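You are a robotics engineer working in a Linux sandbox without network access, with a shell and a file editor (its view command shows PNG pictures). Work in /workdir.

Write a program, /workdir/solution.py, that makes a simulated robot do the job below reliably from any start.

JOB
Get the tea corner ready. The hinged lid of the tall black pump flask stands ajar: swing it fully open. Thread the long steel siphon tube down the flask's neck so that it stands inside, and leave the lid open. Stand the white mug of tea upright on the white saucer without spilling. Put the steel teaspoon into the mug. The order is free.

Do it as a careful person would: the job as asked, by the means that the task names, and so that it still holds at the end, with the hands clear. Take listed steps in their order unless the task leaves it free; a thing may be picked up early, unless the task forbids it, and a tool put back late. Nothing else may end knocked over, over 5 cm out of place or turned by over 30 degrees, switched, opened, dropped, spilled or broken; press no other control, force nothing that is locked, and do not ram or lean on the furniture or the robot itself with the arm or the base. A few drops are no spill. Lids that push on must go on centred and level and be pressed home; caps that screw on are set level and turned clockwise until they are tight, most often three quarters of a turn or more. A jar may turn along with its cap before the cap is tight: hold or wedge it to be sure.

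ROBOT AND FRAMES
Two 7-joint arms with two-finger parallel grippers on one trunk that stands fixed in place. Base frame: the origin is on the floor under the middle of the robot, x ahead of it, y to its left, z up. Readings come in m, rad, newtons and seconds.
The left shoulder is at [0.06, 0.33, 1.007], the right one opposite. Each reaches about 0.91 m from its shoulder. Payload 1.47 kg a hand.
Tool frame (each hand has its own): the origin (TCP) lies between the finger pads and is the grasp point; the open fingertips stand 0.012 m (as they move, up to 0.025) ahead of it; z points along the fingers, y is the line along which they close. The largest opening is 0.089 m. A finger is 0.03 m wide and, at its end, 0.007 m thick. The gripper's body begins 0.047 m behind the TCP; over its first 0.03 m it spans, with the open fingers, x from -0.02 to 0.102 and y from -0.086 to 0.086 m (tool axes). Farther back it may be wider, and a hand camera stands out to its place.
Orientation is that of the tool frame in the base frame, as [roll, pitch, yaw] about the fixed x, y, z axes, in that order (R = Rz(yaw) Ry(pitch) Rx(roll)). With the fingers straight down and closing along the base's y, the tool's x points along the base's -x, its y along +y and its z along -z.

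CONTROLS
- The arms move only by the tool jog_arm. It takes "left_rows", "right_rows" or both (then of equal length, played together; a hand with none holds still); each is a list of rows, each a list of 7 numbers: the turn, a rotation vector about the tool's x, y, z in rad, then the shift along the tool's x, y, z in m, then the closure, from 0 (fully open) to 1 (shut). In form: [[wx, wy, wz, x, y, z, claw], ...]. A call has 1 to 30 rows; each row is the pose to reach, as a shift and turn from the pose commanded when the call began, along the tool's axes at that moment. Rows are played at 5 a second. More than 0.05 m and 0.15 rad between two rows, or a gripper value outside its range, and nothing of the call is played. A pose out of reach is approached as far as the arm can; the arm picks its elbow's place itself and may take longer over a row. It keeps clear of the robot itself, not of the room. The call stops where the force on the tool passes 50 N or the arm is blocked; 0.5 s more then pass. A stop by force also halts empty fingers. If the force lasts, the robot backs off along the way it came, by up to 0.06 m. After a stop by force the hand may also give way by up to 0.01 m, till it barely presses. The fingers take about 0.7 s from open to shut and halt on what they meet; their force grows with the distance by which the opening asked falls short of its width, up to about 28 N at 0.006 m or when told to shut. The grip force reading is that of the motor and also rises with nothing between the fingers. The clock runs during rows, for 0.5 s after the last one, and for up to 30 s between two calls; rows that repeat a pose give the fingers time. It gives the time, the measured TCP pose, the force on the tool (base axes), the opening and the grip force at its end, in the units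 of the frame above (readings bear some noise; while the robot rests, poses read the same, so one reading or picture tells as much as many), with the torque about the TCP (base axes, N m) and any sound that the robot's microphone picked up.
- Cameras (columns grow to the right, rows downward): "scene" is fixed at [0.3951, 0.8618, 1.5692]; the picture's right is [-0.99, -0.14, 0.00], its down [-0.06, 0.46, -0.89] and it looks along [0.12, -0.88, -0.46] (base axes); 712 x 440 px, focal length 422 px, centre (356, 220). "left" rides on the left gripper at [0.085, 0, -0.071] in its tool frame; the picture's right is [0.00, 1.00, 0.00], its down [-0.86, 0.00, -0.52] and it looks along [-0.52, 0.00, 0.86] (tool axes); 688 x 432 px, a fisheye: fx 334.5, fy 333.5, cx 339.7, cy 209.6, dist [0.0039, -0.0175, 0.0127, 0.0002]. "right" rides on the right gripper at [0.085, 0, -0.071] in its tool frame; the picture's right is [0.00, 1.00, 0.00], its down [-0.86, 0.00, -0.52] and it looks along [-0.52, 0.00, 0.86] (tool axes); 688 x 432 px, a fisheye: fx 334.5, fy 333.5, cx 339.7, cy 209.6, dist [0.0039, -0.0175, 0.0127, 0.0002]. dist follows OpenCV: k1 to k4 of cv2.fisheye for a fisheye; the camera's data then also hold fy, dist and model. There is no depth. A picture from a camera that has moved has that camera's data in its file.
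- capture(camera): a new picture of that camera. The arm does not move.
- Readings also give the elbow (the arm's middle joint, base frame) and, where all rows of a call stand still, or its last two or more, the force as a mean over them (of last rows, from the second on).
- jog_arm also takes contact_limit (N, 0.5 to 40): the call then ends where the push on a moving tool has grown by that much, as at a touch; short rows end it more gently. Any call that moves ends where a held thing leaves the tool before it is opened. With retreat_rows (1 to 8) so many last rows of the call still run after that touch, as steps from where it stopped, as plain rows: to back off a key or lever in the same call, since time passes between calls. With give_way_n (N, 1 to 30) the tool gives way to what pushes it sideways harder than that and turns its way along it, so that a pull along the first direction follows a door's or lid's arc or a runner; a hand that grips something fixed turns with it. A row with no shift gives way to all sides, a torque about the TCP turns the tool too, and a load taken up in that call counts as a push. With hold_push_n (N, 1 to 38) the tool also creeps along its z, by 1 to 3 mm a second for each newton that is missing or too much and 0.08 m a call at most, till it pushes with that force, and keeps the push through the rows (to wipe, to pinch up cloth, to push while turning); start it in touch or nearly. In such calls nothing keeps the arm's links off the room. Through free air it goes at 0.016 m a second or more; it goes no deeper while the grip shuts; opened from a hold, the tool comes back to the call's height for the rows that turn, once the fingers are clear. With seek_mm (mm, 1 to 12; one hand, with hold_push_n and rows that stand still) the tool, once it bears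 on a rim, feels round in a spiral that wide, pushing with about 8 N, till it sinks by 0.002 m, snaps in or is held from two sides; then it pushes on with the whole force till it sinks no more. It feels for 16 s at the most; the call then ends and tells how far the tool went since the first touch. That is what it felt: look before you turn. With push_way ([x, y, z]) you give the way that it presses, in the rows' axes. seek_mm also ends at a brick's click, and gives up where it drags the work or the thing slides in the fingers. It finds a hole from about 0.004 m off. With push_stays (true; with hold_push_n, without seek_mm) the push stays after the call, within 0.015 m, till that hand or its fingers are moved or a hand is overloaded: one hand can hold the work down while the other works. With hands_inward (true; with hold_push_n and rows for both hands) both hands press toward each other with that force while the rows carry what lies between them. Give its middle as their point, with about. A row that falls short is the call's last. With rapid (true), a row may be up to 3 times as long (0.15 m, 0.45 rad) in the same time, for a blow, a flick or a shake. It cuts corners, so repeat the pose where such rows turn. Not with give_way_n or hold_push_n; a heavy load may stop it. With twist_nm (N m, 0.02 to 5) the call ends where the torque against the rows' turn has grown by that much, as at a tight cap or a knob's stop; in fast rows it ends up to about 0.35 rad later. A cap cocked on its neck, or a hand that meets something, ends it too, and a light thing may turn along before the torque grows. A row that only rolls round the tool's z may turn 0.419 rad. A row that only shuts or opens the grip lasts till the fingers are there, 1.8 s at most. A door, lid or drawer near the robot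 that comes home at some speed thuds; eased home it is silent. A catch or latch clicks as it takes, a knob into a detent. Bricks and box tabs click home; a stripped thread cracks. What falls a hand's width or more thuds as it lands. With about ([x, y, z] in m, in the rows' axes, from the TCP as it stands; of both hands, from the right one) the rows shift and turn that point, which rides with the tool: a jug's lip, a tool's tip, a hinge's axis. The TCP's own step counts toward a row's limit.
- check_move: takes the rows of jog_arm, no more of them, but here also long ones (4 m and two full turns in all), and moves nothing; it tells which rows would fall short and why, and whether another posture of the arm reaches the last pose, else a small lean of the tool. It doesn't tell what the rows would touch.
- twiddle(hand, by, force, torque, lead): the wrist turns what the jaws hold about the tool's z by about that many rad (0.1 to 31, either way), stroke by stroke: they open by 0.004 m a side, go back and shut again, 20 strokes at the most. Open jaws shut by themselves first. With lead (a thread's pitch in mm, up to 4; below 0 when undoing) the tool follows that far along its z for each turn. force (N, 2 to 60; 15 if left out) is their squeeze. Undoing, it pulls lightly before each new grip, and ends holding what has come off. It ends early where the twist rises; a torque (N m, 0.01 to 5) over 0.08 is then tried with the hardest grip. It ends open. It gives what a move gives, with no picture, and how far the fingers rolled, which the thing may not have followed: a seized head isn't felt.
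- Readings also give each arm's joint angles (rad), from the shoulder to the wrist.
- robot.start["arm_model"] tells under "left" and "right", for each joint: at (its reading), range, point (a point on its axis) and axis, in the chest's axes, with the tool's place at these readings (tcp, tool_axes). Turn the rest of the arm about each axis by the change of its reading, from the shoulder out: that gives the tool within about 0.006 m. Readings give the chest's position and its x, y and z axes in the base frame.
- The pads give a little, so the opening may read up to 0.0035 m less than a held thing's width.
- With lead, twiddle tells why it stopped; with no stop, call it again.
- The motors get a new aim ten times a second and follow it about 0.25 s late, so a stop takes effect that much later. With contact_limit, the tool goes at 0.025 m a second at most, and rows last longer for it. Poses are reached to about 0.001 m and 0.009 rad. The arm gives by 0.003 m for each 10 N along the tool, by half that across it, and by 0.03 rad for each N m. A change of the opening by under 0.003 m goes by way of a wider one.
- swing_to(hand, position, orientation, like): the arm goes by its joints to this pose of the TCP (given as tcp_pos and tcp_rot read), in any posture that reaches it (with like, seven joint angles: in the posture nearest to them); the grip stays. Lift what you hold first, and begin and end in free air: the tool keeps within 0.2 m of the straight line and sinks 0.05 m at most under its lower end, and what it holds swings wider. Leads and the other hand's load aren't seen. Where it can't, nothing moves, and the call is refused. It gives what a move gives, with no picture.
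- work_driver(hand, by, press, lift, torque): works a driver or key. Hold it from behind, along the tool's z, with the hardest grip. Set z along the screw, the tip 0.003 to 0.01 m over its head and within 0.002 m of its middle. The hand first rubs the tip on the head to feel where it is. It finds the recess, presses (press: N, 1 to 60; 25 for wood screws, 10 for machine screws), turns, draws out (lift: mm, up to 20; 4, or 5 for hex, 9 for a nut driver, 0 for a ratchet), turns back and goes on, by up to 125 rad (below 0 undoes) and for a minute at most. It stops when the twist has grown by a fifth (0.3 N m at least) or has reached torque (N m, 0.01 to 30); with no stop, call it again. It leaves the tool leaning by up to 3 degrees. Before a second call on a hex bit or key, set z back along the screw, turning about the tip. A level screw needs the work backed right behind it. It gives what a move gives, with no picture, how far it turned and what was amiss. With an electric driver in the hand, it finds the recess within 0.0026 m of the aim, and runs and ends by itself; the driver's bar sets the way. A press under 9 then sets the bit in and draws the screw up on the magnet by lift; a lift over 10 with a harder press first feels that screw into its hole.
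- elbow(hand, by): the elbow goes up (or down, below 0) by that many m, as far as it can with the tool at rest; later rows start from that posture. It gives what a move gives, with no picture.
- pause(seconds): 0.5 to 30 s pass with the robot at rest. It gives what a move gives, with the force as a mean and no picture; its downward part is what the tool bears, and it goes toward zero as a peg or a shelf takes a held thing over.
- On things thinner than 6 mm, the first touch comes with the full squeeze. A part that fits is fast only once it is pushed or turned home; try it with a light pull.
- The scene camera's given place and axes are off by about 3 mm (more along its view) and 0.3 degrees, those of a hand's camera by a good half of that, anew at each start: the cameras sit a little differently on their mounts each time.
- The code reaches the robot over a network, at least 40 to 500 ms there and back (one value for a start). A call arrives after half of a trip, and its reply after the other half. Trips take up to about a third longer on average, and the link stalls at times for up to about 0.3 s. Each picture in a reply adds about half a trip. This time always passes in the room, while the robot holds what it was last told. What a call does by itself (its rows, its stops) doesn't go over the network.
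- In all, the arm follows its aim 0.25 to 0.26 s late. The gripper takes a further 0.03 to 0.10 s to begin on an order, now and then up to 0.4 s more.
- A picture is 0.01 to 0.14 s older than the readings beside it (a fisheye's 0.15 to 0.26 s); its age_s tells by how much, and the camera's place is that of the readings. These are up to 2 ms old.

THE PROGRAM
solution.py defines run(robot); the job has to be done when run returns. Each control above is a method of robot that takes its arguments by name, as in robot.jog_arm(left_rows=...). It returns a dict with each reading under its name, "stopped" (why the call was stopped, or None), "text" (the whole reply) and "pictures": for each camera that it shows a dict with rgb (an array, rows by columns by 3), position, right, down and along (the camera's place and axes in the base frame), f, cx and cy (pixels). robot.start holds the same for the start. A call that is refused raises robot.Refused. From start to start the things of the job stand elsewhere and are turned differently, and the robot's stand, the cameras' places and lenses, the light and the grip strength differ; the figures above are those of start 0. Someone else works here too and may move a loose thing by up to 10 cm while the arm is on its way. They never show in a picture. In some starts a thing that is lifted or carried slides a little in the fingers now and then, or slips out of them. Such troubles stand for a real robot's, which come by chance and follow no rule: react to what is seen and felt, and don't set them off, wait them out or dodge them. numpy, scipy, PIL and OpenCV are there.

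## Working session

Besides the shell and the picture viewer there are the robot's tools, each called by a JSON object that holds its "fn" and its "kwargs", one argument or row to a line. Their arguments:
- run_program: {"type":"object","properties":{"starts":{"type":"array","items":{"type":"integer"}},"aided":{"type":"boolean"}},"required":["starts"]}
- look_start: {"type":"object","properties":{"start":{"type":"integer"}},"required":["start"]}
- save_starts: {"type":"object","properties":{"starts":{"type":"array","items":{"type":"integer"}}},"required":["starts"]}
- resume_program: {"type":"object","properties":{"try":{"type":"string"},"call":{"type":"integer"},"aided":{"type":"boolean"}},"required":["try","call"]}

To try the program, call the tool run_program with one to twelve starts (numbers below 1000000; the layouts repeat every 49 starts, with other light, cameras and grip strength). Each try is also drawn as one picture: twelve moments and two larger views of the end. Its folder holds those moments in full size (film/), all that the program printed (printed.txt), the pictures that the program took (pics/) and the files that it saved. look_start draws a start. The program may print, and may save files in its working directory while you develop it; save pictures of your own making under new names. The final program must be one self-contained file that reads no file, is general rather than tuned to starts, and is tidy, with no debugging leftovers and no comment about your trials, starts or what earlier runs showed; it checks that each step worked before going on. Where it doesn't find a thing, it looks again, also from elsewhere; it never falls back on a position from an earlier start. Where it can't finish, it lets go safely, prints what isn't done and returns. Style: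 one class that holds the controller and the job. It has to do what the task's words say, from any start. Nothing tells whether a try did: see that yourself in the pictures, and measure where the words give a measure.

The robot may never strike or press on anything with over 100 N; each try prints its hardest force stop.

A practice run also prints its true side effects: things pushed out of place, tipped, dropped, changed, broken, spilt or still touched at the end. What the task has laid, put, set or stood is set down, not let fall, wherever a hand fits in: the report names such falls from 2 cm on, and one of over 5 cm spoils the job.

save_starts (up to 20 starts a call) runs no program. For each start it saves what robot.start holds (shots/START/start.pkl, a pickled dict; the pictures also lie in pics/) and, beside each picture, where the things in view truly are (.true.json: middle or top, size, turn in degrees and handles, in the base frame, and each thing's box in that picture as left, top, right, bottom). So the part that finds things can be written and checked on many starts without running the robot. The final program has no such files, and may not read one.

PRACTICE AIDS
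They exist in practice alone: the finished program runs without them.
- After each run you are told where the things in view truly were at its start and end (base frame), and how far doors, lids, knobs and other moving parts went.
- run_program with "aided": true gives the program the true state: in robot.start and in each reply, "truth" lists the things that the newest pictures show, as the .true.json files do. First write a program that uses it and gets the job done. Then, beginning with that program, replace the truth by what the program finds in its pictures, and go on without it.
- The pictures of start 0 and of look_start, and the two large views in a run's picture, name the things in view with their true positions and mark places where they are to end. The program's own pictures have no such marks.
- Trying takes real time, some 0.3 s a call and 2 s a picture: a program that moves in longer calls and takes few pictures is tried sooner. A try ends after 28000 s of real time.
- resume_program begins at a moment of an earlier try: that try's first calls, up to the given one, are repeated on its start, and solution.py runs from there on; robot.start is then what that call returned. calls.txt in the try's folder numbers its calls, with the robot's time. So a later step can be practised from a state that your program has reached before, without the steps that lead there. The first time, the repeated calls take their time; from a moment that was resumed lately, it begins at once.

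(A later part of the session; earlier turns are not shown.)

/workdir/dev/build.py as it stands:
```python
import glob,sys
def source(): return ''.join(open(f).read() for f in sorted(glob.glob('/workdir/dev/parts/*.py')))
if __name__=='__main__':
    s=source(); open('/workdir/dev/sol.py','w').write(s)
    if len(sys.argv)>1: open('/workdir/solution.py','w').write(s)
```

```bash
cd /workdir && cat dev/parts/0_head.py dev/parts/1_core.py | tail -n +421; cat dev/parts/2d_track.py dev/parts/3a_take.py
```

```text
        return self.shifted(self.tool_at(hand, q.reshape(-1, 7)).reshape(-1, len(part), 4, 4),
                            0.15 * shifts @ bends[:, 7:].reshape(-1, 3, 3))

    def inland(self, hand, goals):
        """Bends that take a load, low at first, over random spots well inside the counter's edge."""
        rand, count = self.rng.uniform, len(goals)
        load = self.carry(self.courses(hand, goals, np.zeros((count, 16)))[:, KNOTS], self.load[hand][:, :3])
        shifts = self.corner + rand((0.12, 0.1, 0), (0.28, 0.6, 0), (count, 1, 3)) - load.mean(2)
        shifts *= rand([(0, 0.5, 0), (0.9, 0.9, 0), (0, 0, 0)], 1, (count, 3, 3))
        lowest = load[..., 2].min(2) - COUNTER - 0.04
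        shifts[..., 2] = rand((0, 0.2, 1), (0.15, 1.1, 1.25), (count, 3)) * lowest[:, 2:] - lowest
        return np.c_[np.zeros((count, 7)), shifts.reshape(-1, 9) / 0.15]

    def routes(self, hand, goals, bends, ways, balls):
        """Bent tool routes toward the goal postures, with their worths and which are safe.

        A load is best kept low, and the higher it is, the farther from the counter's edge and the sink.
        """
        start, own, poses = self.joints(hand), self.hand_balls(hand), self.courses(hand, goals, bends)
        gaps, places = self.hand_gap(poses, own, self.scenery()), poses[..., :3, 3]
        need = np.minimum.reduce([np.full(gaps.shape, 0.022)] + [
            np.minimum(gaps[:, [end]] - 0.003, 0.010) + 0.06 * np.linalg.norm(places - places[:, [end]], axis=-1)
            for end in (0, -1)])
        lack = np.maximum(need - gaps, 0)
        along, good = self.follow(hand, np.tile(start, (len(goals), 1)), np.concatenate([poses[:, 1:], ways[:, 1:]], 1))
        (going, clear), (there, safe) = self.rate(hand, along[:, 3:39:2], own), self.rate(hand, along[:, 39:], balls)
        worth = (there + 0.4 * (going - 2) - 0.1 * np.linalg.norm(np.diff(along[:, :40], axis=1), axis=-1).sum(1)
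                 - 80 * lack.max(1) - 250 * lack.mean(1) - 1.0 * ~good)
        if len(self.load[hand]):
            x, y, z = np.moveaxis(self.carry(poses, self.load[hand][:, :3]) - self.corner - COUNTER * Z, -1, 0)
            brink = 1 - np.tanh((np.minimum(x, SINK - y) - 0.02 - 0.3 * z) / (0.05 + 0.2 * np.abs(z)))
            worth -= np.average(6 * brink + 3 * (z - z[:, :1]), 2, self.load[hand][:, 3]).mean(1)
        return poses[:, 1:], worth, good & clear & safe & ~lack.any(1)

    def plan(self, hand, ways, merit, balls):
        """Picks one of the tool ways and breeds a free route to its start: (way's index, route), or None."""
        balls, best, bred = self.hand_balls(hand) if balls is None else balls, None, []
        index, goals, hope = self.postures(hand, ways, balls)
        merit = merit[index]
        hope = hope + merit - 0.1 * np.linalg.norm(goals - self.joints(hand), axis=1)
        order = np.argsort(-hope)
        backs = np.zeros((len(order), 16))
        backs[:, 7:10], backs[:, 13:] = -0.3 * self.aim[hand][:3, 2], -0.5 * ways[index, 0, :3, 2]
        tries = [(goal, backs[goal] * back) for goal in order[:32] for back in (0, 1)]
        if len(self.load[hand]):
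            picked = np.repeat(order[:80], 6)
            tries += zip(picked, self.inland(hand, goals[picked]))
        for generation in range(60 if len(order) else 0):
            picked, bends = (np.array(part) for part in zip(*tries))
            routes, worth, safe = self.routes(hand, goals[picked], bends, ways[index[picked]], balls)
            worth += merit[picked]
            k = np.argmax(worth + 1000 * safe)
            if safe[k] and (best is None or worth[k] > best[0]):
                best = worth[k], index[picked[k]], routes[k]
            if best and best[0] > hope.max() - 0.3 - (0.04 if len(self.load[hand]) else 0.15) * generation:
                break
            bred = sorted(bred + list(zip(worth + safe, tries)), key=lambda entry: -entry[0])[:12]
            tries = [(goal, bend + self.rng.normal(0, spread, 16) * (self.rng.random(16) < 0.5))
                     for _, (goal, bend) in bred for spread in (0.1, 0.2, 0.3, 0.5)]
            tries += [(goal, backs[goal] + self.rng.normal(0, 0.3, 16)) for goal in self.rng.choice(order[:200], 16)]
        return best and best[1:]

    # ---------------------------------------------------------------- readings and moves

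    @staticmethod
    def other(hand):
        return "left" if hand == "right" else "right"

    def tool(self, hand):
        return self.pose(self.now[hand + "_tcp_pos"], Rotation.from_euler("xyz", self.now[hand + "_tcp_rot"]).as_matrix())

    def joints(self, hand):
        return np.array(self.now[hand + "_joint angles"], float)

    def opening(self, hand):
        return float(self.now[hand + "_opening"])

    def settle(self, hand, reply, aim):
        """Takes a move's readings; tells whether the hand got where it was sent."""
        self.now = reply
        self.resting[hand] = False
        distance, angle = self.apart(aim, self.tool(hand))
        close = not reply["stopped"] and distance < 0.004 and angle < 0.03
        self.aim[hand] = aim if close else self.tool(hand)
        if len(self.load[hand]) and self.claw[hand] == 1 and self.opening(hand) < max(self.width - 0.03, 0.001):
            name = self.release(hand)
            self.set_fingers(hand, 0.01)
            raise Trouble(f"the {name} slipped out of the fingers")
        return not reply["stopped"] and distance < 0.012 and angle < 0.08

    def jog(self, hand, poses, step=0.03, turn=0.12, **options):
        """Moves the tool straight from pose to pose; tells whether it arrived without a stop."""
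        way = self.trace([self.aim[hand], *poses], step, turn)
        for part in np.array_split(way, int(np.ceil(len(way) / 30))):
            own = np.linalg.inv(self.aim[hand]) @ part
            rows = np.c_[Rotation.from_matrix(own[:, :3, :3]).as_rotvec(), own[:, :3, 3],
                         np.full(len(own), self.claw[hand])]
            arrived = self.settle(hand, self.robot.jog_arm(**{hand + "_rows": rows.tolist()}, **options), part[-1])
            if len(self.load[hand]):
                self.trail += list(part[:1 + np.argmin([sum(self.apart(pose, self.aim[hand])) for pose in part])])
            if not arrived:
                return False
        return True

    def set_fingers(self, hand, opening):
        claw = float(np.clip(1 - opening / WIDEST, 0, 1))
        if claw != self.claw[hand]:
            self.claw[hand] = claw
            self.jog(hand, [self.aim[hand]] * 2)

    def move(self, hand, poses, step=0.03, turn=0.12):
        if not self.jog(hand, poses, step, turn):
            raise Trouble(f"the {hand} hand did not get where it was sent ({self.now['stopped'] or 'out of reach'})")

    def travel(self, hand, route):
        """Follows a planned route, gently with a load, leaving out poses that lie too close together."""
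        kept, (step, turn) = [self.aim[hand]], (0.025, 0.1) if len(self.load[hand]) else (0.04, 0.13)
        for pose, after in zip(route[:-1], route[1:]):
            distance, angle = self.apart(kept[-1], after)
            if distance > step or angle > turn:
                kept.append(pose)
        self.move(hand, kept[1:] + [route[-1]], step, turn)

    def ease(self, hand, poses, limit, step=0.005):
        """Moves the tool slowly and stops at a touch; tells how far short of the last pose it ends."""
        self.jog(hand, poses, step, 0.05, contact_limit=limit)
        return self.apart(self.aim[hand], poses[-1])[0]

    def prospects(self, hand, ways, balls):
        """Each way's worth for this hand if the other arm makes room; -inf where it cannot follow."""
        best = np.full(len(ways), -np.inf)
        index, _, worth = self.postures(hand, ways, balls, alone=True)
        np.maximum.at(best, index, worth)
        return best

    def bring(self, hand, ways, merit, purpose, balls=None):
        """Brings this hand to the start of one of the ways; gives the way's index."""
        found = self.plan(hand, ways, merit, balls)
        if not found:
            raise NoWay(f"no safe way found {purpose}")
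        self.travel(hand, found[1])
        return found[0]

    def run_up(self, hand, ways, balls, purpose):
        """Brings the hand into the open short of the ways, in a posture from which the arm can go on along one."""
        ways = ways[self.rng.integers(len(ways), size=300)]
        shifts = self.rng.uniform((-0.25, -0.1, -0.1), (-0.1, 0.1, 0.05), (len(ways), 1, 3))
        runs = self.shifted(ways[:, [0] * 4], shifts * np.linspace(1, 0.25, 4)[:, None])
        free = self.hand_gap(runs[:, 0], self.hand_balls(hand), self.scenery()) > 0.04
        self.bring(hand, np.concatenate([runs, ways], 1)[free], np.zeros(free.sum()), purpose, balls)

    def approach(self, ways, merits, opening, purpose):
        """Brings either hand to the start of one of the ways, by their merits for each; gives the hand and the way's index."""
        balls = self.bare_balls(opening)
        worth = {hand: np.max(merits[hand] + self.prospects(hand, ways, balls), initial=-np.inf) - 0.3 * self.resting[hand]
                 for hand in merits}
        hands = [hand for hand in sorted(worth, key=worth.get, reverse=True) if np.isfinite(worth[hand])]
        for direct, hand in product((True, False), hands):
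            if not self.held:
                self.rest(self.other(hand))
            if opening < self.opening(hand):
                self.set_fingers(hand, opening)
            usable = np.flatnonzero(np.isfinite(merits[hand]))
            with suppress(NoWay):
                if not direct:
                    self.run_up(hand, ways[usable], balls, purpose)
                k = self.bring(hand, ways[usable], merits[hand][usable], purpose, balls)
                self.set_fingers(hand, opening)
                return hand, usable[k]
        raise NoWay(f"no safe way found {purpose}")

    def rest(self, hand):
        """Parks a hand on its own side, off the counter."""
        if self.resting[hand]:
            return
        rand, side = self.rng.uniform, 1 if hand == "left" else -1
        places = rand((0.05, 0.3, 1.05), (0.32, 0.65, 1.3), (200, 3)) * (1, side, 1)
        poses = self.pose(places, self.facing(rand(-np.pi, np.pi, 200), rand(1.2, np.pi / 2, 200)))
        poses = poses[self.hand_gap(poses, self.hand_balls(hand), self.scenery()) > 0.04]
        with suppress(NoWay):
            self.bring(hand, poses[:, None], 8 * np.minimum(self.corner[0] - 0.12 - poses[:, 0, 3], 0), "to rest")
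            self.resting[hand] = True

    # ---------------------------------------------------------------- keeping track of the things

    def hinge(self, angle):
        return self.frames["flask"] @ self.pose(HINGE, self.spin(-Y, angle))

    def note_flask(self, row):
        frame = self.frames["flask"] = self.pose(row[:3] * (1, 1, 0), self.spin(Z, row[2]))
        self.lid = row[3]
        self.solids["flask"] = self.build(FLASK, frame) + [self.post(0, 0, 0.068, 1.14, 1.176, frame, bore=0.059)]
        self.solids["lid"] = self.build(LID, self.hinge(self.lid))

    def note(self, name, row):
        self.places[name], self.frames[name] = row, self.standing(name, row[None])[0]
        self.solids[name] = self.build(SHAPES[name], self.frames[name])

    def note_under(self, name, frame):
        """Notes that a thing rests right under this pose."""
        ahead = frame[:, 2 if name == "siphon" else 0]
        self.note(name, np.array([frame[0, 3], frame[1, 3], np.arctan2(ahead[1], ahead[0])]))

    def watch(self):
        self.scenes.append(self.capture("scene"))
        return self.scenes[-1]

    def look_over(self, spot):
        points = self.corner + (*spot, COUNTER + 0.02) + self.grid(np.linspace(-.13, .13, 3), np.linspace(-.17, .17, 3))
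        return self.from_above(self.look(points.reshape(-1, 3), ["unseen", *SHAPES], (0.3, 0.38), (1.0, np.pi / 2)))

    def look_at(self, name, row, plans=()):
        points = self.carry(self.standing(name, row[None])[0], self.look_of(name)["seen"][:, :3])
        own, nearest = ["unseen", name] + ["saucer"] * (name == "mug"), 0.24 if name == "siphon" else 0.2
        return self.from_above(self.look(points, own, (nearest, nearest + 0.07), (1.1, np.pi / 2),
                                         [plan.position for plan in plans]))

    def find_flask(self, sides):
        """Looks at the flask from one side or two, until it is seen as it was expected."""
        views = []
        for _ in range(4):
            flask, lid = self.frames["flask"], self.lid
            points = np.r_[self.carry(flask, [(0, 0, 1.05), (.13, 0, 1.15), (0, 0, 1.17), (-.1, 0, 1.1)]),
                           self.carry(self.hinge(lid), [(.19, 0, 0), (.07, 0, .04)])]
            avoid = [*self.carry(flask, [(.3, 0, 1.3), (-.3, 0, 1.3)]), *(view.position for view in views)]
            scene = self.watch()
            views = views[-1:] + [self.look(points, ["flask", "lid", "siphon", "unseen"], (0.3, 0.42), (0, 0.8), avoid)]
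            row, score = self.search_flask([scene, *views], views)
            if score > 1:
                self.note_flask(row)
                distance, angle = self.apart(flask, self.frames["flask"])
                if len(views) >= sides and distance < 0.012 and angle < 0.12 and abs(self.lid - lid) < LID_SLACK:
                    return
        raise Trouble("the flask cannot be made out")

    def find(self, name, sides=1):
        """Looks for a thing from one side or two where it was last seen, then all over the counter, and notes its place."""
        self.watch()
        best, place = LIKELY, None
        for spot in [None] * (name in self.places) + SPOTS:
            with suppress(NoWay):
                row, likeness = self.search(name, [self.look_over(spot)]) if spot else (self.places[name], SURE)
                plans = []
                while likeness > LIKELY and len(plans) < 2:
                    aimed = row
                    plans.append(self.look_at(name, aimed, plans))
                    row, likeness = self.search(name, plans)
                    if len(plans) >= sides and likeness > SURE and np.linalg.norm(row[:2] - aimed[:2]) < 0.04:
                        return self.note(name, row)
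                if likeness > best:
                    best, place = likeness, row
        if place is None:
            self.solids.pop(name, None)
            self.places.pop(name, None)
            raise Lost(f"the {name} is nowhere to be seen")
        return self.note(name, place)

    def confirm(self, name):
        """Makes sure that the scene camera shows no change where a thing stands."""
        earlier, view = self.scenes[::-1], self.watch()
        area = self.outline(view, self.solids[name]) > 0
        for before in earlier:
            both = area & (view.free * before.free > 0)
            if both.sum() > 0.3 * area.sum():
                if np.corrcoef(view.slope[both].ravel(), before.slope[both].ravel())[0, 1] < 0.4:
                    raise Trouble(f"the {name} has been moved")
                return

    def check(self, name, hand):
        """Looks at a thing that the hand has come close to, and betters its place."""
        if name == "flask":
            return self.confirm(name)
        known, plan = self.places[name], self.from_above(self.capture(hand))
        row, likeness = self.search(name, [plan], known)
        near = np.linalg.norm(row[:2] - known[:2]) < 0.012
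        if likeness > SURE:
            unturned = near and (name == "mug" or np.cos(row[2] - known[2]) > 0.99)
            return self.note(name, np.r_[row[:2], known[2]] if unturned else row)
        if not (near and likeness > CHANCE) and self.in_sight(name, plan) > 0.5:
            raise Trouble(f"the {name} is no longer where it was")

    def follow_shift(self, name, planned, way):
        """The way moved along with a thing that is close to where the way was planned for."""
        distance, angle = self.apart(planned, self.frames[name])
        if distance > 0.015 or angle > 0.2:
            raise Trouble(f"the {name} has been moved")
        return self.frames[name] @ np.linalg.inv(planned) @ way

    # ---------------------------------------------------------------- taking and letting go

    def backing(self, poses, *distances):
        """Ways that lie these distances behind the tool poses."""
        return np.stack([poses @ self.pose(-distance * Z) for distance in distances], -3)

    def take(self, hand, name, way, widths):
        """Feels along the way with an eye on the thing and shuts the fingers; backs out unless they hold such a width."""
        opening, planned, passed = WIDEST * (1 - self.claw[hand]), self.frames[name], []
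        try:
            for pose in way[1:]:
                passed.insert(0, self.aim[hand])
                self.check(name, hand)
                if self.ease(hand, [self.follow_shift(name, planned, pose)], 4, step=0.004) > 0.007:
                    raise Trouble(f"something is in the way to the {name}")
            self.set_fingers(hand, 0.0)
            if not widths[0] < self.opening(hand) < widths[1]:
                raise Trouble(f"the fingers missed the {name}")
            self.trail = [self.aim[hand]]
        except Trouble:
            self.set_fingers(hand, opening)
            self.jog(hand, passed, step=0.015)
            raise

    def hold(self, hand, name, frame):
        """Notes that a thing with this pose now rides in the hand, midway between the fingers."""
        inside = np.linalg.inv(self.aim[hand]) @ frame
        inside[1, 3] = 0
        self.held, self.grip, self.width = name, np.linalg.inv(inside), self.opening(hand)
        self.load[hand] = np.c_[self.carry(inside, BALLS[name][:, :3]), BALLS[name][:, 3]]
        self.solids.pop(name, None)
        self.lifted.add(name)

    def release(self, hand):
        """Notes that the held thing now rests under the hand; gives its name."""
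        name, self.held, self.load[hand] = self.held, None, np.zeros((0, 4))
        self.note_under(name, self.aim[hand] @ np.linalg.inv(self.grip))
        return name

    def let_go(self, hand, opening, way):
        """Opens the fingers and backs off as in the way's last step, a little higher if the hand catches."""
        self.set_fingers(hand, opening)
        self.scenes = []
        if self.held:
            self.release(hand)
        away = self.aim[hand] @ np.linalg.inv(way[-2]) @ way[-1]
        if self.ease(hand, [away], 3) > 0.01:
            self.ease(hand, self.shifted([self.aim[hand], away], 0.012 * Z), 3)

    def put_back(self, hand):
        """Carries the held thing back the way it came and sets it down."""
        floor = self.trail[0][2, 3]
        self.jog(hand, [self.aim[hand]] + [pose for pose in self.trail[::-1] if pose[2, 3] > floor + 0.015])
        self.ease(hand, [self.shifted(self.aim[hand], (floor - 0.003 - self.aim[hand][2, 3]) * Z)], 3, step=0.003)
        self.let_go(hand, self.opening(hand) + 0.016, self.backing(self.aim[hand], 0.0, 0.06))
```

```bash
cd /workdir && sed -n 1,330p dev/parts/3b_job.py
```

```text
    def left_at(self, name, target):
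        """Whether a thing has been lifted and is not known to lie anywhere else than at the target."""
        if name not in self.lifted:
            return False
        there = self.frames[target][:2, 3]
        return np.linalg.norm(self.places.get(name, there)[:2] - there) < 0.09

    # ---------------------------------------------------------------- shifting a thing that is hard to get at

    def low_paths(self, name, others, worth):
        """The best low paths that bring a lying thing into the open, by the worth of their ends, and their merits."""
        frame, balls, rand, count, part = self.frames[name], BALLS[name], self.rng.uniform, 600, np.linspace(0, 1, 7)
        middle, turns = self.carry(frame, balls[:, :3]).mean(0), rand(-1, 1, count) * rand(0, np.pi, count)
        shifts = np.c_[self.corner[:2] + rand((0.05, 0.1), (0.3, 0.6), (count, 2)) - middle[:2], np.zeros(count)]
        paths = self.pose(middle + shifts[:, None] * part[:, None], self.spin(Z, turns[:, None] * part))
        paths = paths @ self.pose(-middle) @ frame
        gaps = self.hand_gap(paths, balls, others)
        free = gaps[:, 1:].min(1) > np.minimum(gaps[:, 0], 0.005)
        free &= self.hand_gap(paths[:, -1], balls, self.scenery(["counter", name])) > 0.02
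        free &= self.carry(paths[:, -1], balls[:, :3])[..., 0].min(1) > self.corner[0] + 0.07
        merit = (np.array([worth(path[-1]) for path in paths[free]])
                 - 3 * np.linalg.norm(shifts[free], axis=1) - 0.2 * np.abs(turns[free]))
        best = np.argsort(-merit)[:16]
        return paths[free][best], merit[best]

    def pinches(self, name):
        """Tool poses with the fingertips down on both sides of a lying thing's shaft, and their merits."""
        along, aside, slant, lean, roll = self.mesh(np.linspace(0, 1, 6), (-0.006, 0, 0.006), np.linspace(-0.9, 0.9, 7),
                                                    (-0.3, 0, 0.3), (0, np.pi))
        first, last = self.carry(self.frames[name], SHAFTS[name])
        points, axes = first + along[:, None] * (last - first), self.spin(X, lean) @ self.facing(0.0, np.pi / 2 - slant, roll)
        corner = np.maximum(COUNTER + 0.0015 + 0.02 * np.abs(lean) - points[:, 2], -0.011)
        tips = np.c_[0.012 * np.sin(slant), aside, corner + 0.015 * np.abs(np.sin(slant))]
        level = self.pose(points, self.spin(Z, np.arctan2(last[1] - first[1], last[0] - first[0])))
        merit = -150 * corner * np.cos(slant) - 0.5 * along - 60 * np.abs(aside) - np.abs(slant) - np.abs(lean)
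        deep = corner < -0.001
        return (level @ self.pose(tips - self.fingertip(0.01) * axes[..., 2], axes))[deep], merit[deep]

    def presses(self, name):
        """Tool poses with the shut fingertips down on the lying spoon's bowl, and their merits."""
        along, heading, slant, roll = self.mesh((0.046, 0.052, 0.058), np.arange(12) * np.pi / 6, (0.05, 0.3, 0.55, 0.8),
                                                (-np.pi / 2, np.pi / 2))
        axes = self.facing(heading, np.pi / 2 - slant, roll)
        tips = along[:, None] * X + 0.011 * Z + 0.008 * np.sin(slant)[:, None] * (self.bearing(heading) + Z)
        return self.frames[name] @ self.pose(tips - self.fingertip(0.0) * axes[..., 2], axes), -2 * slant

    def reach_lying(self, name, worth, grips, opening, lift):
        """Brings a hand to the best of these grips with which a thing can be shifted; gives the hand and its way."""
        balls, others = self.bare_balls(opening), self.scenery(["counter", name, "spoon"])
        (tools, grip_merit), (paths, merit) = grips(name), self.low_paths(name, others, worth)
        free = self.hand_gap(self.backing(tools, 0.08, 0.03, 0.0), balls, others).min(1) > 0.002
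        tools = (paths[:, None] @ np.linalg.inv(self.frames[name]) @ tools[free, None]).reshape(-1, *paths.shape[1:])
        lifts = np.outer(np.minimum(0.005 + 0.008 * np.arange(paths.shape[1]), lift), Z)
        ways = np.concatenate([self.backing(tools[:, 0], 0.08, 0.03, 0.0), self.shifted(tools, lifts),
                               self.backing(tools[:, -1], 0.0, 0.07)], 1)
        room = self.hand_gap(ways, balls, others).min(1)
        merit = (merit[:, None] + grip_merit[free]).ravel() + np.minimum(room, 0.02) / 0.01
        good = np.array([k for k in np.argsort(-merit) if room[k] > 0.002][:300], int)
        hand, k = self.approach(ways[good], dict.fromkeys(HANDS, merit[good]), opening, f"to shift the {name}")
        return hand, ways[good[k]]

    def shift(self, name, worth):
        """Takes a lying thing by its shaft and lays it where a hand can get a proper grip."""
        hand, way = self.reach_lying(name, worth, self.pinches, PINCH_OPENING, 0.02)
        self.take(hand, name, way[:3], (0.001, 0.014))
        self.hold(hand, name, self.frames[name])
        self.move(hand, way[3:-2], step=0.012, turn=0.06)
        self.ease(hand, way[-2:-1], 3, step=0.004)
        self.let_go(hand, PINCH_OPENING, way)

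    def drag(self, name, worth):
        """Presses lightly on a lying thing that the fingers cannot get round, and draws it into the open."""
        hand, way = self.reach_lying(name, worth, self.presses, 0.0, 0.0)
        if self.ease(hand, [way[1], self.shifted(way[2], -0.008 * Z)], 2, step=0.003) < 0.014:
            poses = self.shifted(way[[3] * 8 + list(range(4, len(way) - 2))], (self.aim[hand] - way[2])[:3, 3])
            self.jog(hand, poses, 0.012, 0.06, hold_push_n=3, push_way=(-self.aim[hand][2, :3]).tolist())
            self.note_under(name, self.aim[hand] @ np.linalg.inv(way[2]) @ self.frames[name])
        self.move(hand, self.shifted(self.backing(self.aim[hand], 0.0, 0.06), 0.008 * Z), step=0.015)

    # ---------------------------------------------------------------- the lid

    def lid_pushes(self, angles, count=5000):
        """Ways in which the shut fingers slip under the lid's beak and carry it over, and their merits."""
        rand = self.rng.uniform
        hinges, fingers, lid = self.hinge(angles), self.finger_balls(0.0), self.build(LID)
        pad = fingers[:, 3] < 0.01
        axes = self.facing(rand(-np.pi, np.pi, count), rand(-0.5, 0.7, count), rand(-np.pi, np.pi, count))
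        axes = self.spin(-self.frames["flask"][:3, 1], rand(0, 1, (count, 1)) * (angles - angles.mean())) @ axes[:, None]
        axes = np.swapaxes(hinges[:, :3, :3], 1, 2) @ axes
        axes = axes[axes[..., 2, 2].min(1) > -0.45]
        slant = np.maximum(-axes[..., 2, 2], 0)
        own = self.pose((0.172, 0, -0.04) - (0.014 + 0.02 * slant[..., None]) * axes[..., 2], axes)
        for _ in range(5):
            own[..., 2, 3] += np.minimum(self.hand_gap(own, fingers[pad], lid[-2:]), 0.04)
        clear = self.hand_gap(own, np.concatenate([HAND_BALLS, fingers[~pad]]), lid).min(1) > 0.005
        own, slant = own[clear], slant[clear].max(1)
        before, after = self.backing(self.shifted(own[:, 0], -0.02 * Z), 0.045, 0.0), self.shifted(own[:, -1:], -0.035 * Z)
        turning = np.linalg.norm(own[:, 0, :3, :3] - own[:, -1, :3, :3], axis=(1, 2))
        return np.concatenate([hinges[0] @ before, hinges @ own, hinges[-1] @ after], 1), 0.2 * turning - 3 * slant ** 2

    def lid_pinches(self, angles):
        """Ways in which the fingers take the lid's beak by its sides, from behind, and turn with it."""
        out, pitch, roll = self.mesh((0.150, 0.160, 0.170), np.radians(np.arange(40, 95, 3)), (0, np.pi))
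        axes = self.facing(0.0, pitch, roll)
        own = self.pose(out[:, None] * X + 0.012 * Z - 0.011 * axes[..., 2], axes)
        own = own[self.hand_gap(own, HAND_BALLS, self.build(LID)) > 0.005]
        hinges = self.hinge(angles)
        ways = [hinges[0] @ self.backing(own, 0.06, 0.03), hinges @ own[:, None], hinges[-1] @ self.backing(own, 0.055)]
        return np.concatenate(ways, 1), np.zeros(len(own))

    def reach_lid(self):
        """Brings a hand to the lid, to swing it all the way or else half of it; gives the hand, its way and its opening."""
        for goal in (LID_OPEN + 0.025, (self.lid + LID_OPEN) / 2):
            for strokes, opening in ((self.lid_pushes, 0.0), (self.lid_pinches, 0.075)):
                ways, merit = strokes(np.linspace(self.lid, goal, 7))
                room = self.hand_gap(ways, self.bare_balls(opening), self.scenery(["lid"])).min(1)
                good = np.flatnonzero((room > 0.01) & (self.spare_reach(ways).min(1) > 0))[:400]
                self.solids["lid"] = self.build(LID, self.hinge(self.lid)) + self.build(LID, self.hinge(goal))
                merit = (merit + np.minimum(room, 0.035) / 0.035)[good]
                with suppress(NoWay):
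                    hand, k = self.approach(ways[good], dict.fromkeys(HANDS, merit), opening, "to the lid")
                    return hand, ways[good[k]], opening, goal
        raise NoWay("no safe way found to the lid")

    def swing_lid(self):
        hand, way, opening, goal = self.reach_lid()
        if opening:
            self.take(hand, "flask", way[:3], (0.02, 0.062))
        else:
            self.confirm("flask")
            if self.ease(hand, way[1:2], 3) > 0.007:
                self.move(hand, way[:1])
                raise Trouble("something is in the way to the lid")
        if self.ease(hand, way[2:-1], 20 if opening else 8) < 0.015:
            self.lid = min(goal, LID_OPEN)
            self.solids["lid"] = self.build(LID, self.hinge(goal))
        self.let_go(hand, opening, way)

    def lid_is_open(self):
        self.find_flask(1)
        return self.lid > LID_OPEN - LID_SLACK

    # ---------------------------------------------------------------- the siphon

    def siphon_grips(self):
        """Tool poses in the siphon's frame, across its flange at several slants and depths, and their merits."""
        slant, roll, short = self.mesh(np.radians([12, 20, 28, 36, 44]), (0, np.pi), (0.004, 0.011))
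        axes = self.facing(0.0, slant, roll)
        return self.pose(0.001 * Z - short[:, None] * axes[..., 2], axes), 100 * (0.011 - short)

    def siphon_picks(self, frame):
        """Clear ways down to the grips on the lying siphon: the ways, their grips and their merits."""
        grips, merit = self.siphon_grips()
        grip, twist = self.mesh(np.arange(len(grips)), (-0.15, 0.0, 0.15))
        ways = self.backing(frame @ self.pose(axes=self.spin(Z, twist)) @ grips[grip], 0.08, 0.03, 0.0)
        balls = self.bare_balls(SIPHON_OPENING)
        room = self.hand_gap(ways, balls, self.scenery(["counter", "siphon", "spoon"])).min(1)
        free = (room > 0.008) & (self.hand_gap(ways[:, -1], balls, self.solids["counter"]) > 0.001)
        on_spoon = self.hand_gap(ways[:, -1], balls, self.solids.get("spoon", [])) < 0.002
        return ways[free], grip[free], (merit[grip] + np.minimum(room, 0.03) / 0.03 - 2 * np.abs(twist) - on_spoon)[free]

    def threaded(self, rise, lean, heading, lift=0.0):
        """Poses of the siphon this far short of its seat, over the neck's middle; a lean of 1 just fits."""
        size = np.linalg.norm(lean, axis=-1) + 1e-9
        most = np.interp(rise, [0.016, 0.045, 0.08, 0.11], [0.23, 0.30, 0.40, 0.55]) + 5 * lift
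        axes = self.spin(self.bearing(np.arctan2(lean[..., 0], -lean[..., 1])), most * np.minimum(size, 1))
        centred = np.expand_dims(np.interp(rise, [0.016, 0.03], [0.008, -0.008]), -1)
        place = self.carry(self.frames["flask"], NECK * Z) + centred * Z
        place = place + axes[..., 2] * (SIPHON_SEAT + np.expand_dims(rise, -1) - centred)
        return self.pose(place + np.expand_dims(lift, -1) * Z, axes @ self.spin(Z, heading))

    def threading_room(self, frames, tools, hands):
        """The least spare room that hand and tube have at the flask, beyond what each part of the scene needs."""
        balls = self.bare_balls(SIPHON_WIDTH + 0.004)
        return np.minimum.reduce([
            self.hand_gap(tools, balls, self.scenery(["flask", "lid", "siphon"])) - 0.010,
            self.hand_gap(tools, balls, self.solids["flask"] + self.solids["lid"]) - 0.003,
            self.hand_gap(frames, SIPHON_BALLS[3:], self.solids["lid"] + self.solids["flask"][1:]) + 0.002,
            0.3 * self.spare_reach(tools, hands)])

    def threadings(self, grips, rise, hands):
        """Tool ways that thread the siphon to this far short of its seat and back away: ways, grips and merits.

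        A way is bred from a row of numbers: its grip, its heading, its last lean, its first lean and its turn.
        """
        rises = np.array([0.1865, 0.1865, 0.145] + [r for r in reversed(RISES) if r >= rise] + [rise])
        lift, part = np.r_[0.058, 0.02, np.zeros(len(rises) - 2)], np.interp(rises, [rise + 0.03, 0.18], [0, 1])

        def end_room(rows):
            frames = self.threaded(rise, rows[:, 2:4], rows[:, 1])
            tools = frames @ grips[rows[:, 0].astype(int)]
            return np.minimum(self.threading_room(frames, tools, hands), self.threading_room(frames, away(tools), hands))

        def lay_out(rows):
            lean = rows[:, None, 2:4] + part[:, None] * (rows[:, None, 4:6] - rows[:, None, 2:4])
            frames = self.threaded(rises, lean, rows[:, 1:2] + part * np.clip(rows[:, 6:], -0.6, 0.6), lift)
            ways = frames @ grips[rows[:, :1].astype(int)]
            ways[:, -1] = away(ways[:, -1])
            room = self.threading_room(frames, ways, hands)
            merit = (np.minimum(room[:, :-4].min(1), 0.015) / 0.015 + np.minimum(room[:, -4:].min(1), 0.006) / 0.012
                     - np.arccos(np.minimum(frames[:, [1, -1], 2, 2], 1)) @ (0.7, 1.0))
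            return ways, merit + 500 * np.minimum(room.min(1), 0), room.min(1) > 0

        def away(tools):
            return self.shifted(tools @ self.pose(-0.045 * Z), 0.008 * Z)

        rand = self.rng.uniform
        rows = np.c_[self.rng.integers(len(grips), size=3000), rand(-np.pi, np.pi, 3000), rand(-0.8, 0.8, (3000, 5))]
        rows = rows[np.argsort(-np.minimum(end_room(rows), 0), kind="stable")[:150 + 5 * len(grips)]]
        rows, room = self.climb(lambda rows: np.minimum(end_room(rows), 0.001), rows, (0, .15, .5, .5, 0, 0, 0), 6, 4)
        rows = rows[room > -0.0005]
        if len(rows):
            rows = self.climb(lambda rows: lay_out(rows)[1], rows, (0, .04, .15, .15, .7, .7, .3), 7, 2 + 100 // len(rows))[0]
        ways, merit, free = lay_out(rows)
        return ways[free], rows[free, 0].astype(int), merit[free]

    def pick_siphon(self, may_shift):
        """Takes the siphon by its head, in a grip with which it can be lowered far; gives the hand."""
        self.find("siphon")
        grips, balls = self.siphon_grips()[0], self.bare_balls(SIPHON_OPENING)
        ways, grip, merit = self.siphon_picks(self.frames["siphon"])
        reach = {hand: self.prospects(hand, ways, balls) for hand in HANDS}
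        worth = {hand: np.full(len(grips), -np.inf) for hand in HANDS}
        for rise, cost in RISES.items():
            threadings, used, value = self.threadings(grips, rise, HANDS)
            for hand in HANDS:
                value_here = value + self.prospects(hand, threadings, self.bare_balls(SIPHON_WIDTH)) - cost
                np.maximum.at(worth[hand], used, value_here)
            best = max(np.max(worth[hand][grip] + merit + reach[hand], initial=-np.inf) for hand in HANDS)
            if best > 5.7 - cost:
                break
        if may_shift and best < max(values.max() for values in worth.values()) + 0.5:
            with suppress(NoWay):
                self.shift("siphon", lambda frame: np.sum(self.siphon_picks(frame)[2]) / 40 - frame[1, 2])
            return self.pick_siphon(False)
        hand, k = self.approach(ways, {hand: worth[hand][grip] + merit for hand in HANDS}, SIPHON_OPENING, "to the siphon")
        self.take(hand, "siphon", ways[k], (0.038, 0.052))
        self.hold(hand, "siphon", self.frames["siphon"])
        self.move(hand, [self.shifted(self.aim[hand], 0.02 * Z)], step=0.008)
        return hand

    def reach_neck(self, hand):
        """Brings the siphon's tip over the neck; gives the tool's way down."""
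        for rise in RISES:
            ways, _, merit = self.threadings(self.grip[None], rise, [hand])
            merit -= [0.5 * self.apart(self.aim[hand], way[0])[1] for way in ways]
            with suppress(NoWay):
                return ways[self.bring(hand, ways, merit, "to the neck", self.bare_balls(SIPHON_WIDTH))]
        raise NoWay("no safe way found into the flask's neck")

    def siphon_has_slid(self, hand):
        """Looks from the side, with the other hand, at how the siphon sits in the fingers, and notes a change."""
        tool, inside, tube = self.aim[hand], np.linalg.inv(self.grip), np.linspace(-0.04 * Z, -0.205 * Z, 24)
        points, across = self.carry(tool @ inside, tube), np.cross(Y, inside[:3, 2])
        slide, turn = self.mesh(np.linspace(-0.014, 0.014, 29), np.linspace(-0.5, 0.5, 201))
        frames = tool @ self.pose(slide[:, None] * across, self.spin(Y, turn)) @ inside
        edgewise = points.mean(0) + np.outer((-1, 1), tool[:3, :3] @ across)
        tubes, avoid, best = self.carry(frames, tube), [*edgewise] * 2, None
        for _ in range(2):
            view = self.look(points, [], (0.27, 0.65), (-0.2, 0.5), avoid)
            likeness = self.rod_match(view, tubes, 0.004) - 5 * np.abs(slide) - 0.3 * np.abs(turn)
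            if likeness.max() > 0.33:
                best = np.argmax(likeness)
                break
            avoid.append(view.position)
        self.rest(self.other(hand))
        if best is None or np.linalg.norm(tubes[best, -1] - points[-1]) < 0.007:
            return False
        self.hold(hand, "siphon", frames[best])
        return True

    def thread_siphon(self):
        hand = self.pick_siphon(True)
        self.watch()
        for _ in range(3):
            way = self.reach_neck(hand)
            self.confirm("flask")
            if self.ease(hand, way[1:-1], 3) < 0.06:
                return self.let_go(hand, SIPHON_WIDTH + 0.008, way)
            self.move(hand, [pose for pose in way[-2::-1] if pose[2, 3] > self.aim[hand][2, 3]] + [way[0]], step=0.015)
            if not self.siphon_has_slid(hand):
                break
        raise Trouble("the tube did not go down the neck")

    def neck_is_covered(self):
        """Whether the siphon's dark head hides the far side of the neck's steel ring, from one of two sides."""
        neck, ring, places = self.carry(self.frames["flask"], NECK * Z), self.ring(1, 0, 60), []
        middles = neck + self.grid(*[np.linspace(-0.006, 0.006, 13)] * 2).reshape(-1, 1, 3)
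        for _ in range(2):
            view = self.look(neck + self.ring(0.022, 0.012, 12), ["siphon"], (0.18, 0.3), (0.7, 1.0), places)
            far = ring[ring @ (neck - view.position) > 0.05]
            steel, well = (self.sample(view.shade, self.project(view, middles + radius * far)) for radius in (.0225, .028))
            if np.median(steel - well, 1).max() < 0.45:
                return True
            places.append(view.position)
        return False

    def siphon_is_in(self):
        self.find_flask(2)
        if not self.left_at("siphon", "flask") or not self.neck_is_covered():
            return False
        self.solids["siphon"] = [self.post(0, 0, 0.035, NECK, NECK + 0.05, self.frames["flask"])]
        return True

    # ---------------------------------------------------------------- the mug

    def mug_carries(self, mug, grips, height):
        """Tool ways that carry the upright mug straight to above the saucer, for several turns of it."""
        turns = np.array([0, 0.4, -0.4, 0.8, -0.8, 1.3, -1.3, 2.0, -2.0])
        heading = np.arctan2(mug[1, 0], mug[0, 0])
        start, end = np.r_[mug[:2, 3], COUNTER + height], np.r_[self.places["saucer"][:2], COUNTER + height]
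        places, part = np.linspace(start, end, 6), np.linspace(0, 1, 6)
        frames = self.pose(places, self.spin(Z, heading + turns[:, None] * part))
        frames = np.concatenate([frames, self.shifted(frames[:, -1:], (SAUCER_FLOOR - height) * Z)], 1)
        free = self.hand_gap(frames, MUG_BALLS, self.scenery(["counter", "mug", "saucer"])).min(1) > 0.003
        ways = frames[free, None] @ grips[:, None]
        ways = np.concatenate([ways, self.backing(ways[:, :, -1], 0.07)], 2)
        return ways, np.broadcast_to(-0.3 * np.abs(turns[free, None]), ways.shape[:2])

    def pick_mug(self):
        """Takes the mug from above, across its body; gives the hand."""
        heading, pitch, roll = self.mesh(np.arange(24) * np.pi / 12, np.radians([88, 76, 66, 56]), (0, np.pi))
        axes = self.facing(heading, pitch, roll)
        grips = self.pose((MUG_HEIGHT - 0.037 + 0.032 * np.cos(pitch) ** 2)[:, None] * Z, axes)
        reaches, balls = self.backing(self.frames["mug"] @ grips, 0.09, 0.045, 0.0), self.bare_balls(WIDEST)
        free = (self.hand_gap(reaches, balls, self.solids["mug"]).min(1) > 0.002) & (np.abs(np.sin(heading)) < 0.8)
        carries, merit = self.mug_carries(self.frames["mug"], grips[free], MUG_CARRY)
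        merit = (merit - 4 * np.cos(pitch[free]) ** 2 - 0.7 * np.abs(np.sin(heading[free]))).ravel()
        ways = np.concatenate([np.broadcast_to(reaches[free], carries.shape[:2] + (3, 4, 4)), carries], 2)
```

```bash
cd /workdir && sed -n 331,540p dev/parts/3b_job.py
```

```text
        ways = ways.reshape(-1, *ways.shape[2:])
        room = self.hand_gap(ways, balls, self.scenery(["mug"])).min(1)
        merit = merit + np.minimum(room, 0.03) / 0.03
        good = np.array([k for k in np.argsort(-merit) if room[k] > 0.008][:300], int)
        hand, k = self.approach(ways[good], dict.fromkeys(HANDS, merit[good]), WIDEST, "to the mug")
        self.take(hand, "mug", ways[good[k], :3], (0.066, 0.083))
        self.hold(hand, "mug", self.frames["mug"])
        return hand

    def mug_way(self, hand, height):
        """The best way to carry the held mug low and level to the saucer, set it down and back away."""
        for extra in (0.0, 0.02, 0.06):
            ways, merit = self.mug_carries(self.aim[hand] @ np.linalg.inv(self.grip), self.grip[None], height + extra)
            ways, merit, balls = ways[:, 0], merit[:, 0], self.bare_balls(WIDEST)
            along, good = self.follow(hand, np.tile(self.joints(hand), (len(ways), 1)), ways)
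            worth, safe = self.rate(hand, along, balls)
            good &= safe & (self.hand_gap(ways, balls, self.scenery()).min(1) > 0.005)
            if good.any():
                return ways[np.argmax(np.where(good, worth + merit, -np.inf))]
        raise NoWay("no safe way found to the saucer")

    def carry_mug(self, hand, poses):
        """Carries the mug a short stretch at a time; tells whether it still hangs in the hand at the end."""
        way = self.trace([self.aim[hand], *poses], 0.011, 0.07)
        for stretch in np.array_split(way, (len(way) + 2) // 3):
            self.move(hand, stretch)
            if self.now[hand + "_ft_force"][2] > -MUG_PULL:
                return False
        return True

    def place_mug(self):
        hand, height = self.pick_mug(), MUG_CARRY
        for _ in range(4):
            way, saucer = self.mug_way(hand, height), self.frames["saucer"][:3, 3]
            if self.carry_mug(hand, way[:-2]):
                self.check("saucer", hand)
                shift = self.frames["saucer"][:3, 3] - saucer
                if np.linalg.norm(shift) < 0.015:
                    if self.ease(hand, self.shifted(way[-3:-1], [shift, shift - 0.012 * Z]), 3, step=0.003) < 0.001:
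                        break
                    return self.let_go(hand, WIDEST, way)
            elif np.linalg.norm((self.aim[hand][:3, 3] - saucer)[:2]) > SAUCER_RADIUS + MUG_RADIUS + 0.005:
                self.let_go(hand, WIDEST, way)
                raise Trouble("the mug slid down onto the counter")
            else:
                height, self.trail = height + 0.025, list(self.shifted(self.trail, 0.025 * Z))
        raise Trouble("the mug did not come down on the saucer")

    def mug_is_placed(self):
        self.find("saucer")
        self.find("mug", 2)
        return np.linalg.norm(self.places["mug"][:2] - self.places["saucer"][:2]) < 0.014

    # ---------------------------------------------------------------- the spoon

    def spoon_grips(self):
        """Tool poses in the spoon's frame, across its handle with the fingertips on the counter, and their merits."""
        along, slant, roll = self.mesh((-0.045, -0.036, -0.027), (-0.4, -0.2, 0, 0.2, 0.4, 0.6), (0, np.pi))
        axes = self.facing(0.0, np.pi / 2 - slant, roll)
        tips = np.c_[along + 0.008 * np.sign(slant), 0 * slant, 0.015 * np.abs(np.sin(slant))]
        return self.pose(tips - self.fingertip(0.01) * axes[..., 2], axes), 55 * (along + 0.027) - 3 * np.abs(slant)

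    def spoon_picks(self, frame):
        """Clear ways down to the grips on the lying spoon, also askew: the ways, their grips and their merits."""
        grips, merit = self.spoon_grips()
        grip, skew = self.mesh(np.arange(len(grips)), (0.0, 0.25, -0.25, 0.5, -0.5))
        pivots = self.pose(self.carry(grips[grip], [self.fingertip(0.01) * Z])[:, 0])
        frames = frame @ pivots @ self.pose(axes=self.spin(Z, skew)) @ np.linalg.inv(pivots)
        ways = self.shifted(self.backing(frames @ grips[grip], 0.055, 0.0, 0.0), np.outer((0.02, 0.02, -0.003), Z))
        others = self.scenery(["counter", "spoon"])
        room = self.hand_gap(ways, self.bare_balls(SPOON_OPENING), others).min(1)
        free = (room > 0.003) & ((self.hand_gap(frames, SPOON_BALLS, others) > 0) | (skew == 0))
        return ways[free], grip[free], (merit[grip] + np.minimum(room, 0.015) / 0.015 - 2 * np.abs(skew))[free]

    def spoon_dips(self, grips):
        """Tool ways that raise the spoon over bare counter, stand it in the mug and back away: ways, grips and merits."""
        rand, count, mug = self.rng.uniform, 1800, self.frames["mug"][:3, 3]
        grip, heading, twist = self.rng.integers(len(grips), size=count), rand(-np.pi, np.pi, count), rand(-1, 1, count)
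        short, aside = self.rng.choice((0.0, 0.006, 0.012), count), 0.15 * self.bearing(rand(-1.7, 0.0, count))
        out, up, lean = np.array([(0.004, 0.045, 0.3), *[(0.004, MUG_HEIGHT + 0.03, 0.3)] * 2, (0.002, MUG_HEIGHT, 0.3),
                                  (0.006, 0.045, 0.36), (0.012, 0.009, 0.42)]).T
        tips = mug + self.bearing(heading)[:, None] * out[:, None] + Z * (up + short[:, None])[..., None]
        tips[:, :2] += aside[:, None]
        axes = self.spin(Z, heading)[:, None] @ self.spin(Y, np.pi / 2 - lean) @ self.spin(X, twist)[:, None]
        frames = self.pose(tips, axes) @ self.pose((-SPOON_LENGTH / 2, 0, -0.008))
        ways = frames @ grips[grip, None]
        ways = np.concatenate([ways, self.shifted(self.backing(ways[:, -1], 0.05), 0.015 * Z)], 1)
        free = self.hand_gap(ways, self.bare_balls(0.025), self.scenery(["spoon"])).min(1) > 0.002
        free &= self.hand_gap(frames[:, 0], SPOON_BALLS, self.scenery(["spoon"])) > 0.015
        free = np.flatnonzero(free & (self.spare_reach(ways).min(1) > 0))[:360]
        detour = np.linalg.norm(tips[:, 0, :2] - self.places["spoon"][:2], axis=1)
        return ways[free], grip[free], (-0.4 * np.abs(twist) - 60 * short - 5 * detour)[free]

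    def pick_spoon(self, shifts):
        """Takes the spoon by its handle, in a grip with which it can be stood in the mug; gives the hand."""
        self.find("spoon")
        grips, balls = self.spoon_grips()[0], self.bare_balls(SPOON_OPENING)
        (ways, grip, merit), (dips, used, value) = self.spoon_picks(self.frames["spoon"]), self.spoon_dips(grips)
        worth = {hand: np.full(len(grips), -np.inf) for hand in HANDS}
        for hand in HANDS:
            np.maximum.at(worth[hand], used, value + self.prospects(hand, dips, balls))
        try:
            hand, k = self.approach(ways, {hand: worth[hand][grip] + merit for hand in HANDS}, SPOON_OPENING, "to the spoon")
        except NoWay:
            if not shifts:
                raise
            with suppress(NoWay):
                shifts[0]("spoon", lambda frame: len(self.spoon_picks(frame)[0]) / 100)
            return self.pick_spoon(shifts[1:])
        self.take(hand, "spoon", ways[k], (0.001, 0.02))
        self.hold(hand, "spoon", self.aim[hand] @ np.linalg.inv(grips[grip[k]]))
        self.move(hand, [self.shifted(self.aim[hand], 0.015 * Z)], step=0.008)
        return hand

    def place_spoon(self):
        self.find("mug")
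        hand = self.pick_spoon([self.shift, self.drag])
        self.watch()
        ways, _, merit = self.spoon_dips(self.grip[None])
        way = ways[self.bring(hand, ways, merit, "to the mug")]
        self.confirm("mug")
        self.move(hand, way[1:3], step=0.02)
        if self.ease(hand, way[3:-1], 2.5) > 0.03:
            raise Trouble("the spoon did not go into the mug")
        self.let_go(hand, 0.025, way)

    def tea_hidden(self, view):
        """The part of the dark pool of tea that something lighter hides."""
        mouth = self.outline(view, [self.post(0, 0, 0.03, MUG_HEIGHT, MUG_HEIGHT, self.frames["mug"])])
        blue = view.rgb[..., 2]
        tea = np.uint8(blue < 0.45 * np.percentile(blue[cv2.dilate(mouth, np.ones((15, 15))) > 0], 80)) * mouth
        if tea.sum() < 200:
            raise Trouble("the tea cannot be made out")
        pool = cv2.fillConvexPoly(np.zeros_like(tea), cv2.convexHull(cv2.findNonZero(tea)), 1)
        return 1 - cv2.mean(tea, cv2.erode(pool, np.ones((5, 5))))[0]

    def spoon_is_in(self):
        if not self.left_at("spoon", "mug"):
            return False
        self.solids["spoon"] = [self.post(0, 0, 0.06, MUG_HEIGHT, 0.145, self.frames["mug"])]
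        self.find("mug")
        rim = self.carry(self.frames["mug"], self.ring(MUG_RADIUS, MUG_HEIGHT, 8))
        return 0.02 < self.tea_hidden(self.look(rim, ["mug", "spoon"], (0.2, 0.27), (1.3, np.pi / 2))) < 0.26

    # ---------------------------------------------------------------- the job

    def survey(self):
        """Looks over the counter, so that the hands know what to keep clear of."""
        plans = [self.look_over(spot) for spot in SPOTS[:2]]
        for name in HIDERS:
            row, likeness = self.search(name, plans)
            if likeness > LIKELY:
                self.note(name, row)
        if "mug" not in self.places:
            self.find("mug")
        del self.solids["unseen"]

    def attempt(self, is_done, act):
        """Acts until a step is seen to be done, a few times at most; tells whether it is."""
        troubles = []
        for tries_left in range(6, -1, -1):
            try:
                if is_done():
                    return True
                if tries_left:
                    act()
            except (Trouble, self.robot.Refused) as trouble:
                print(f"Trouble: {trouble}.")
                for hand in HANDS:
                    if len(self.load[hand]):
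                        with suppress(Trouble):
                            self.put_back(hand)
                troubles.append(type(trouble))
                if troubles.count(Lost) == 2 or troubles.count(NoWay) == 3:
                    break
        return False

    def work(self):
        """Does the steps, comes back to those that failed, and checks those that a later one may have undone."""
        views = [self.read_picture(picture) for picture in self.now["pictures"].values()]
        self.find_room(views)
        self.note_flask(self.search_flask(views, views)[0])
        self.attempt(lambda: "unseen" not in self.solids, self.survey)
        steps = {"lid": (self.lid_is_open, self.swing_lid), "siphon": (self.siphon_is_in, self.thread_siphon),
                 "mug": (self.mug_is_placed, self.place_mug), "spoon": (self.spoon_is_in, self.place_spoon)}
        done = dict.fromkeys(steps, False)
        for name in ("lid", "siphon", "mug") * 2 + ("spoon",) * 2:
            done[name] = done[name] or self.attempt(*steps[name])
        for name in ("mug", "lid"):
            done[name] = self.attempt(*steps[name])
        for hand in HANDS:
            self.attempt(lambda: self.resting[hand], lambda: self.rest(hand))
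        undone = [LACKS[name] for name in steps if not done[name]]
        print("Not done: " + "; ".join(undone) + "." if undone else "The tea corner is ready.")


def run(robot):
    TeaCorner(robot).work()
```

```bash
cd /workdir && python3 dev/build.py x && cp solution.py dev/old/sol_042.py && cp -r dev/parts dev/old/parts_042 && wc -l solution.py
```

```text
1635 solution.py
```

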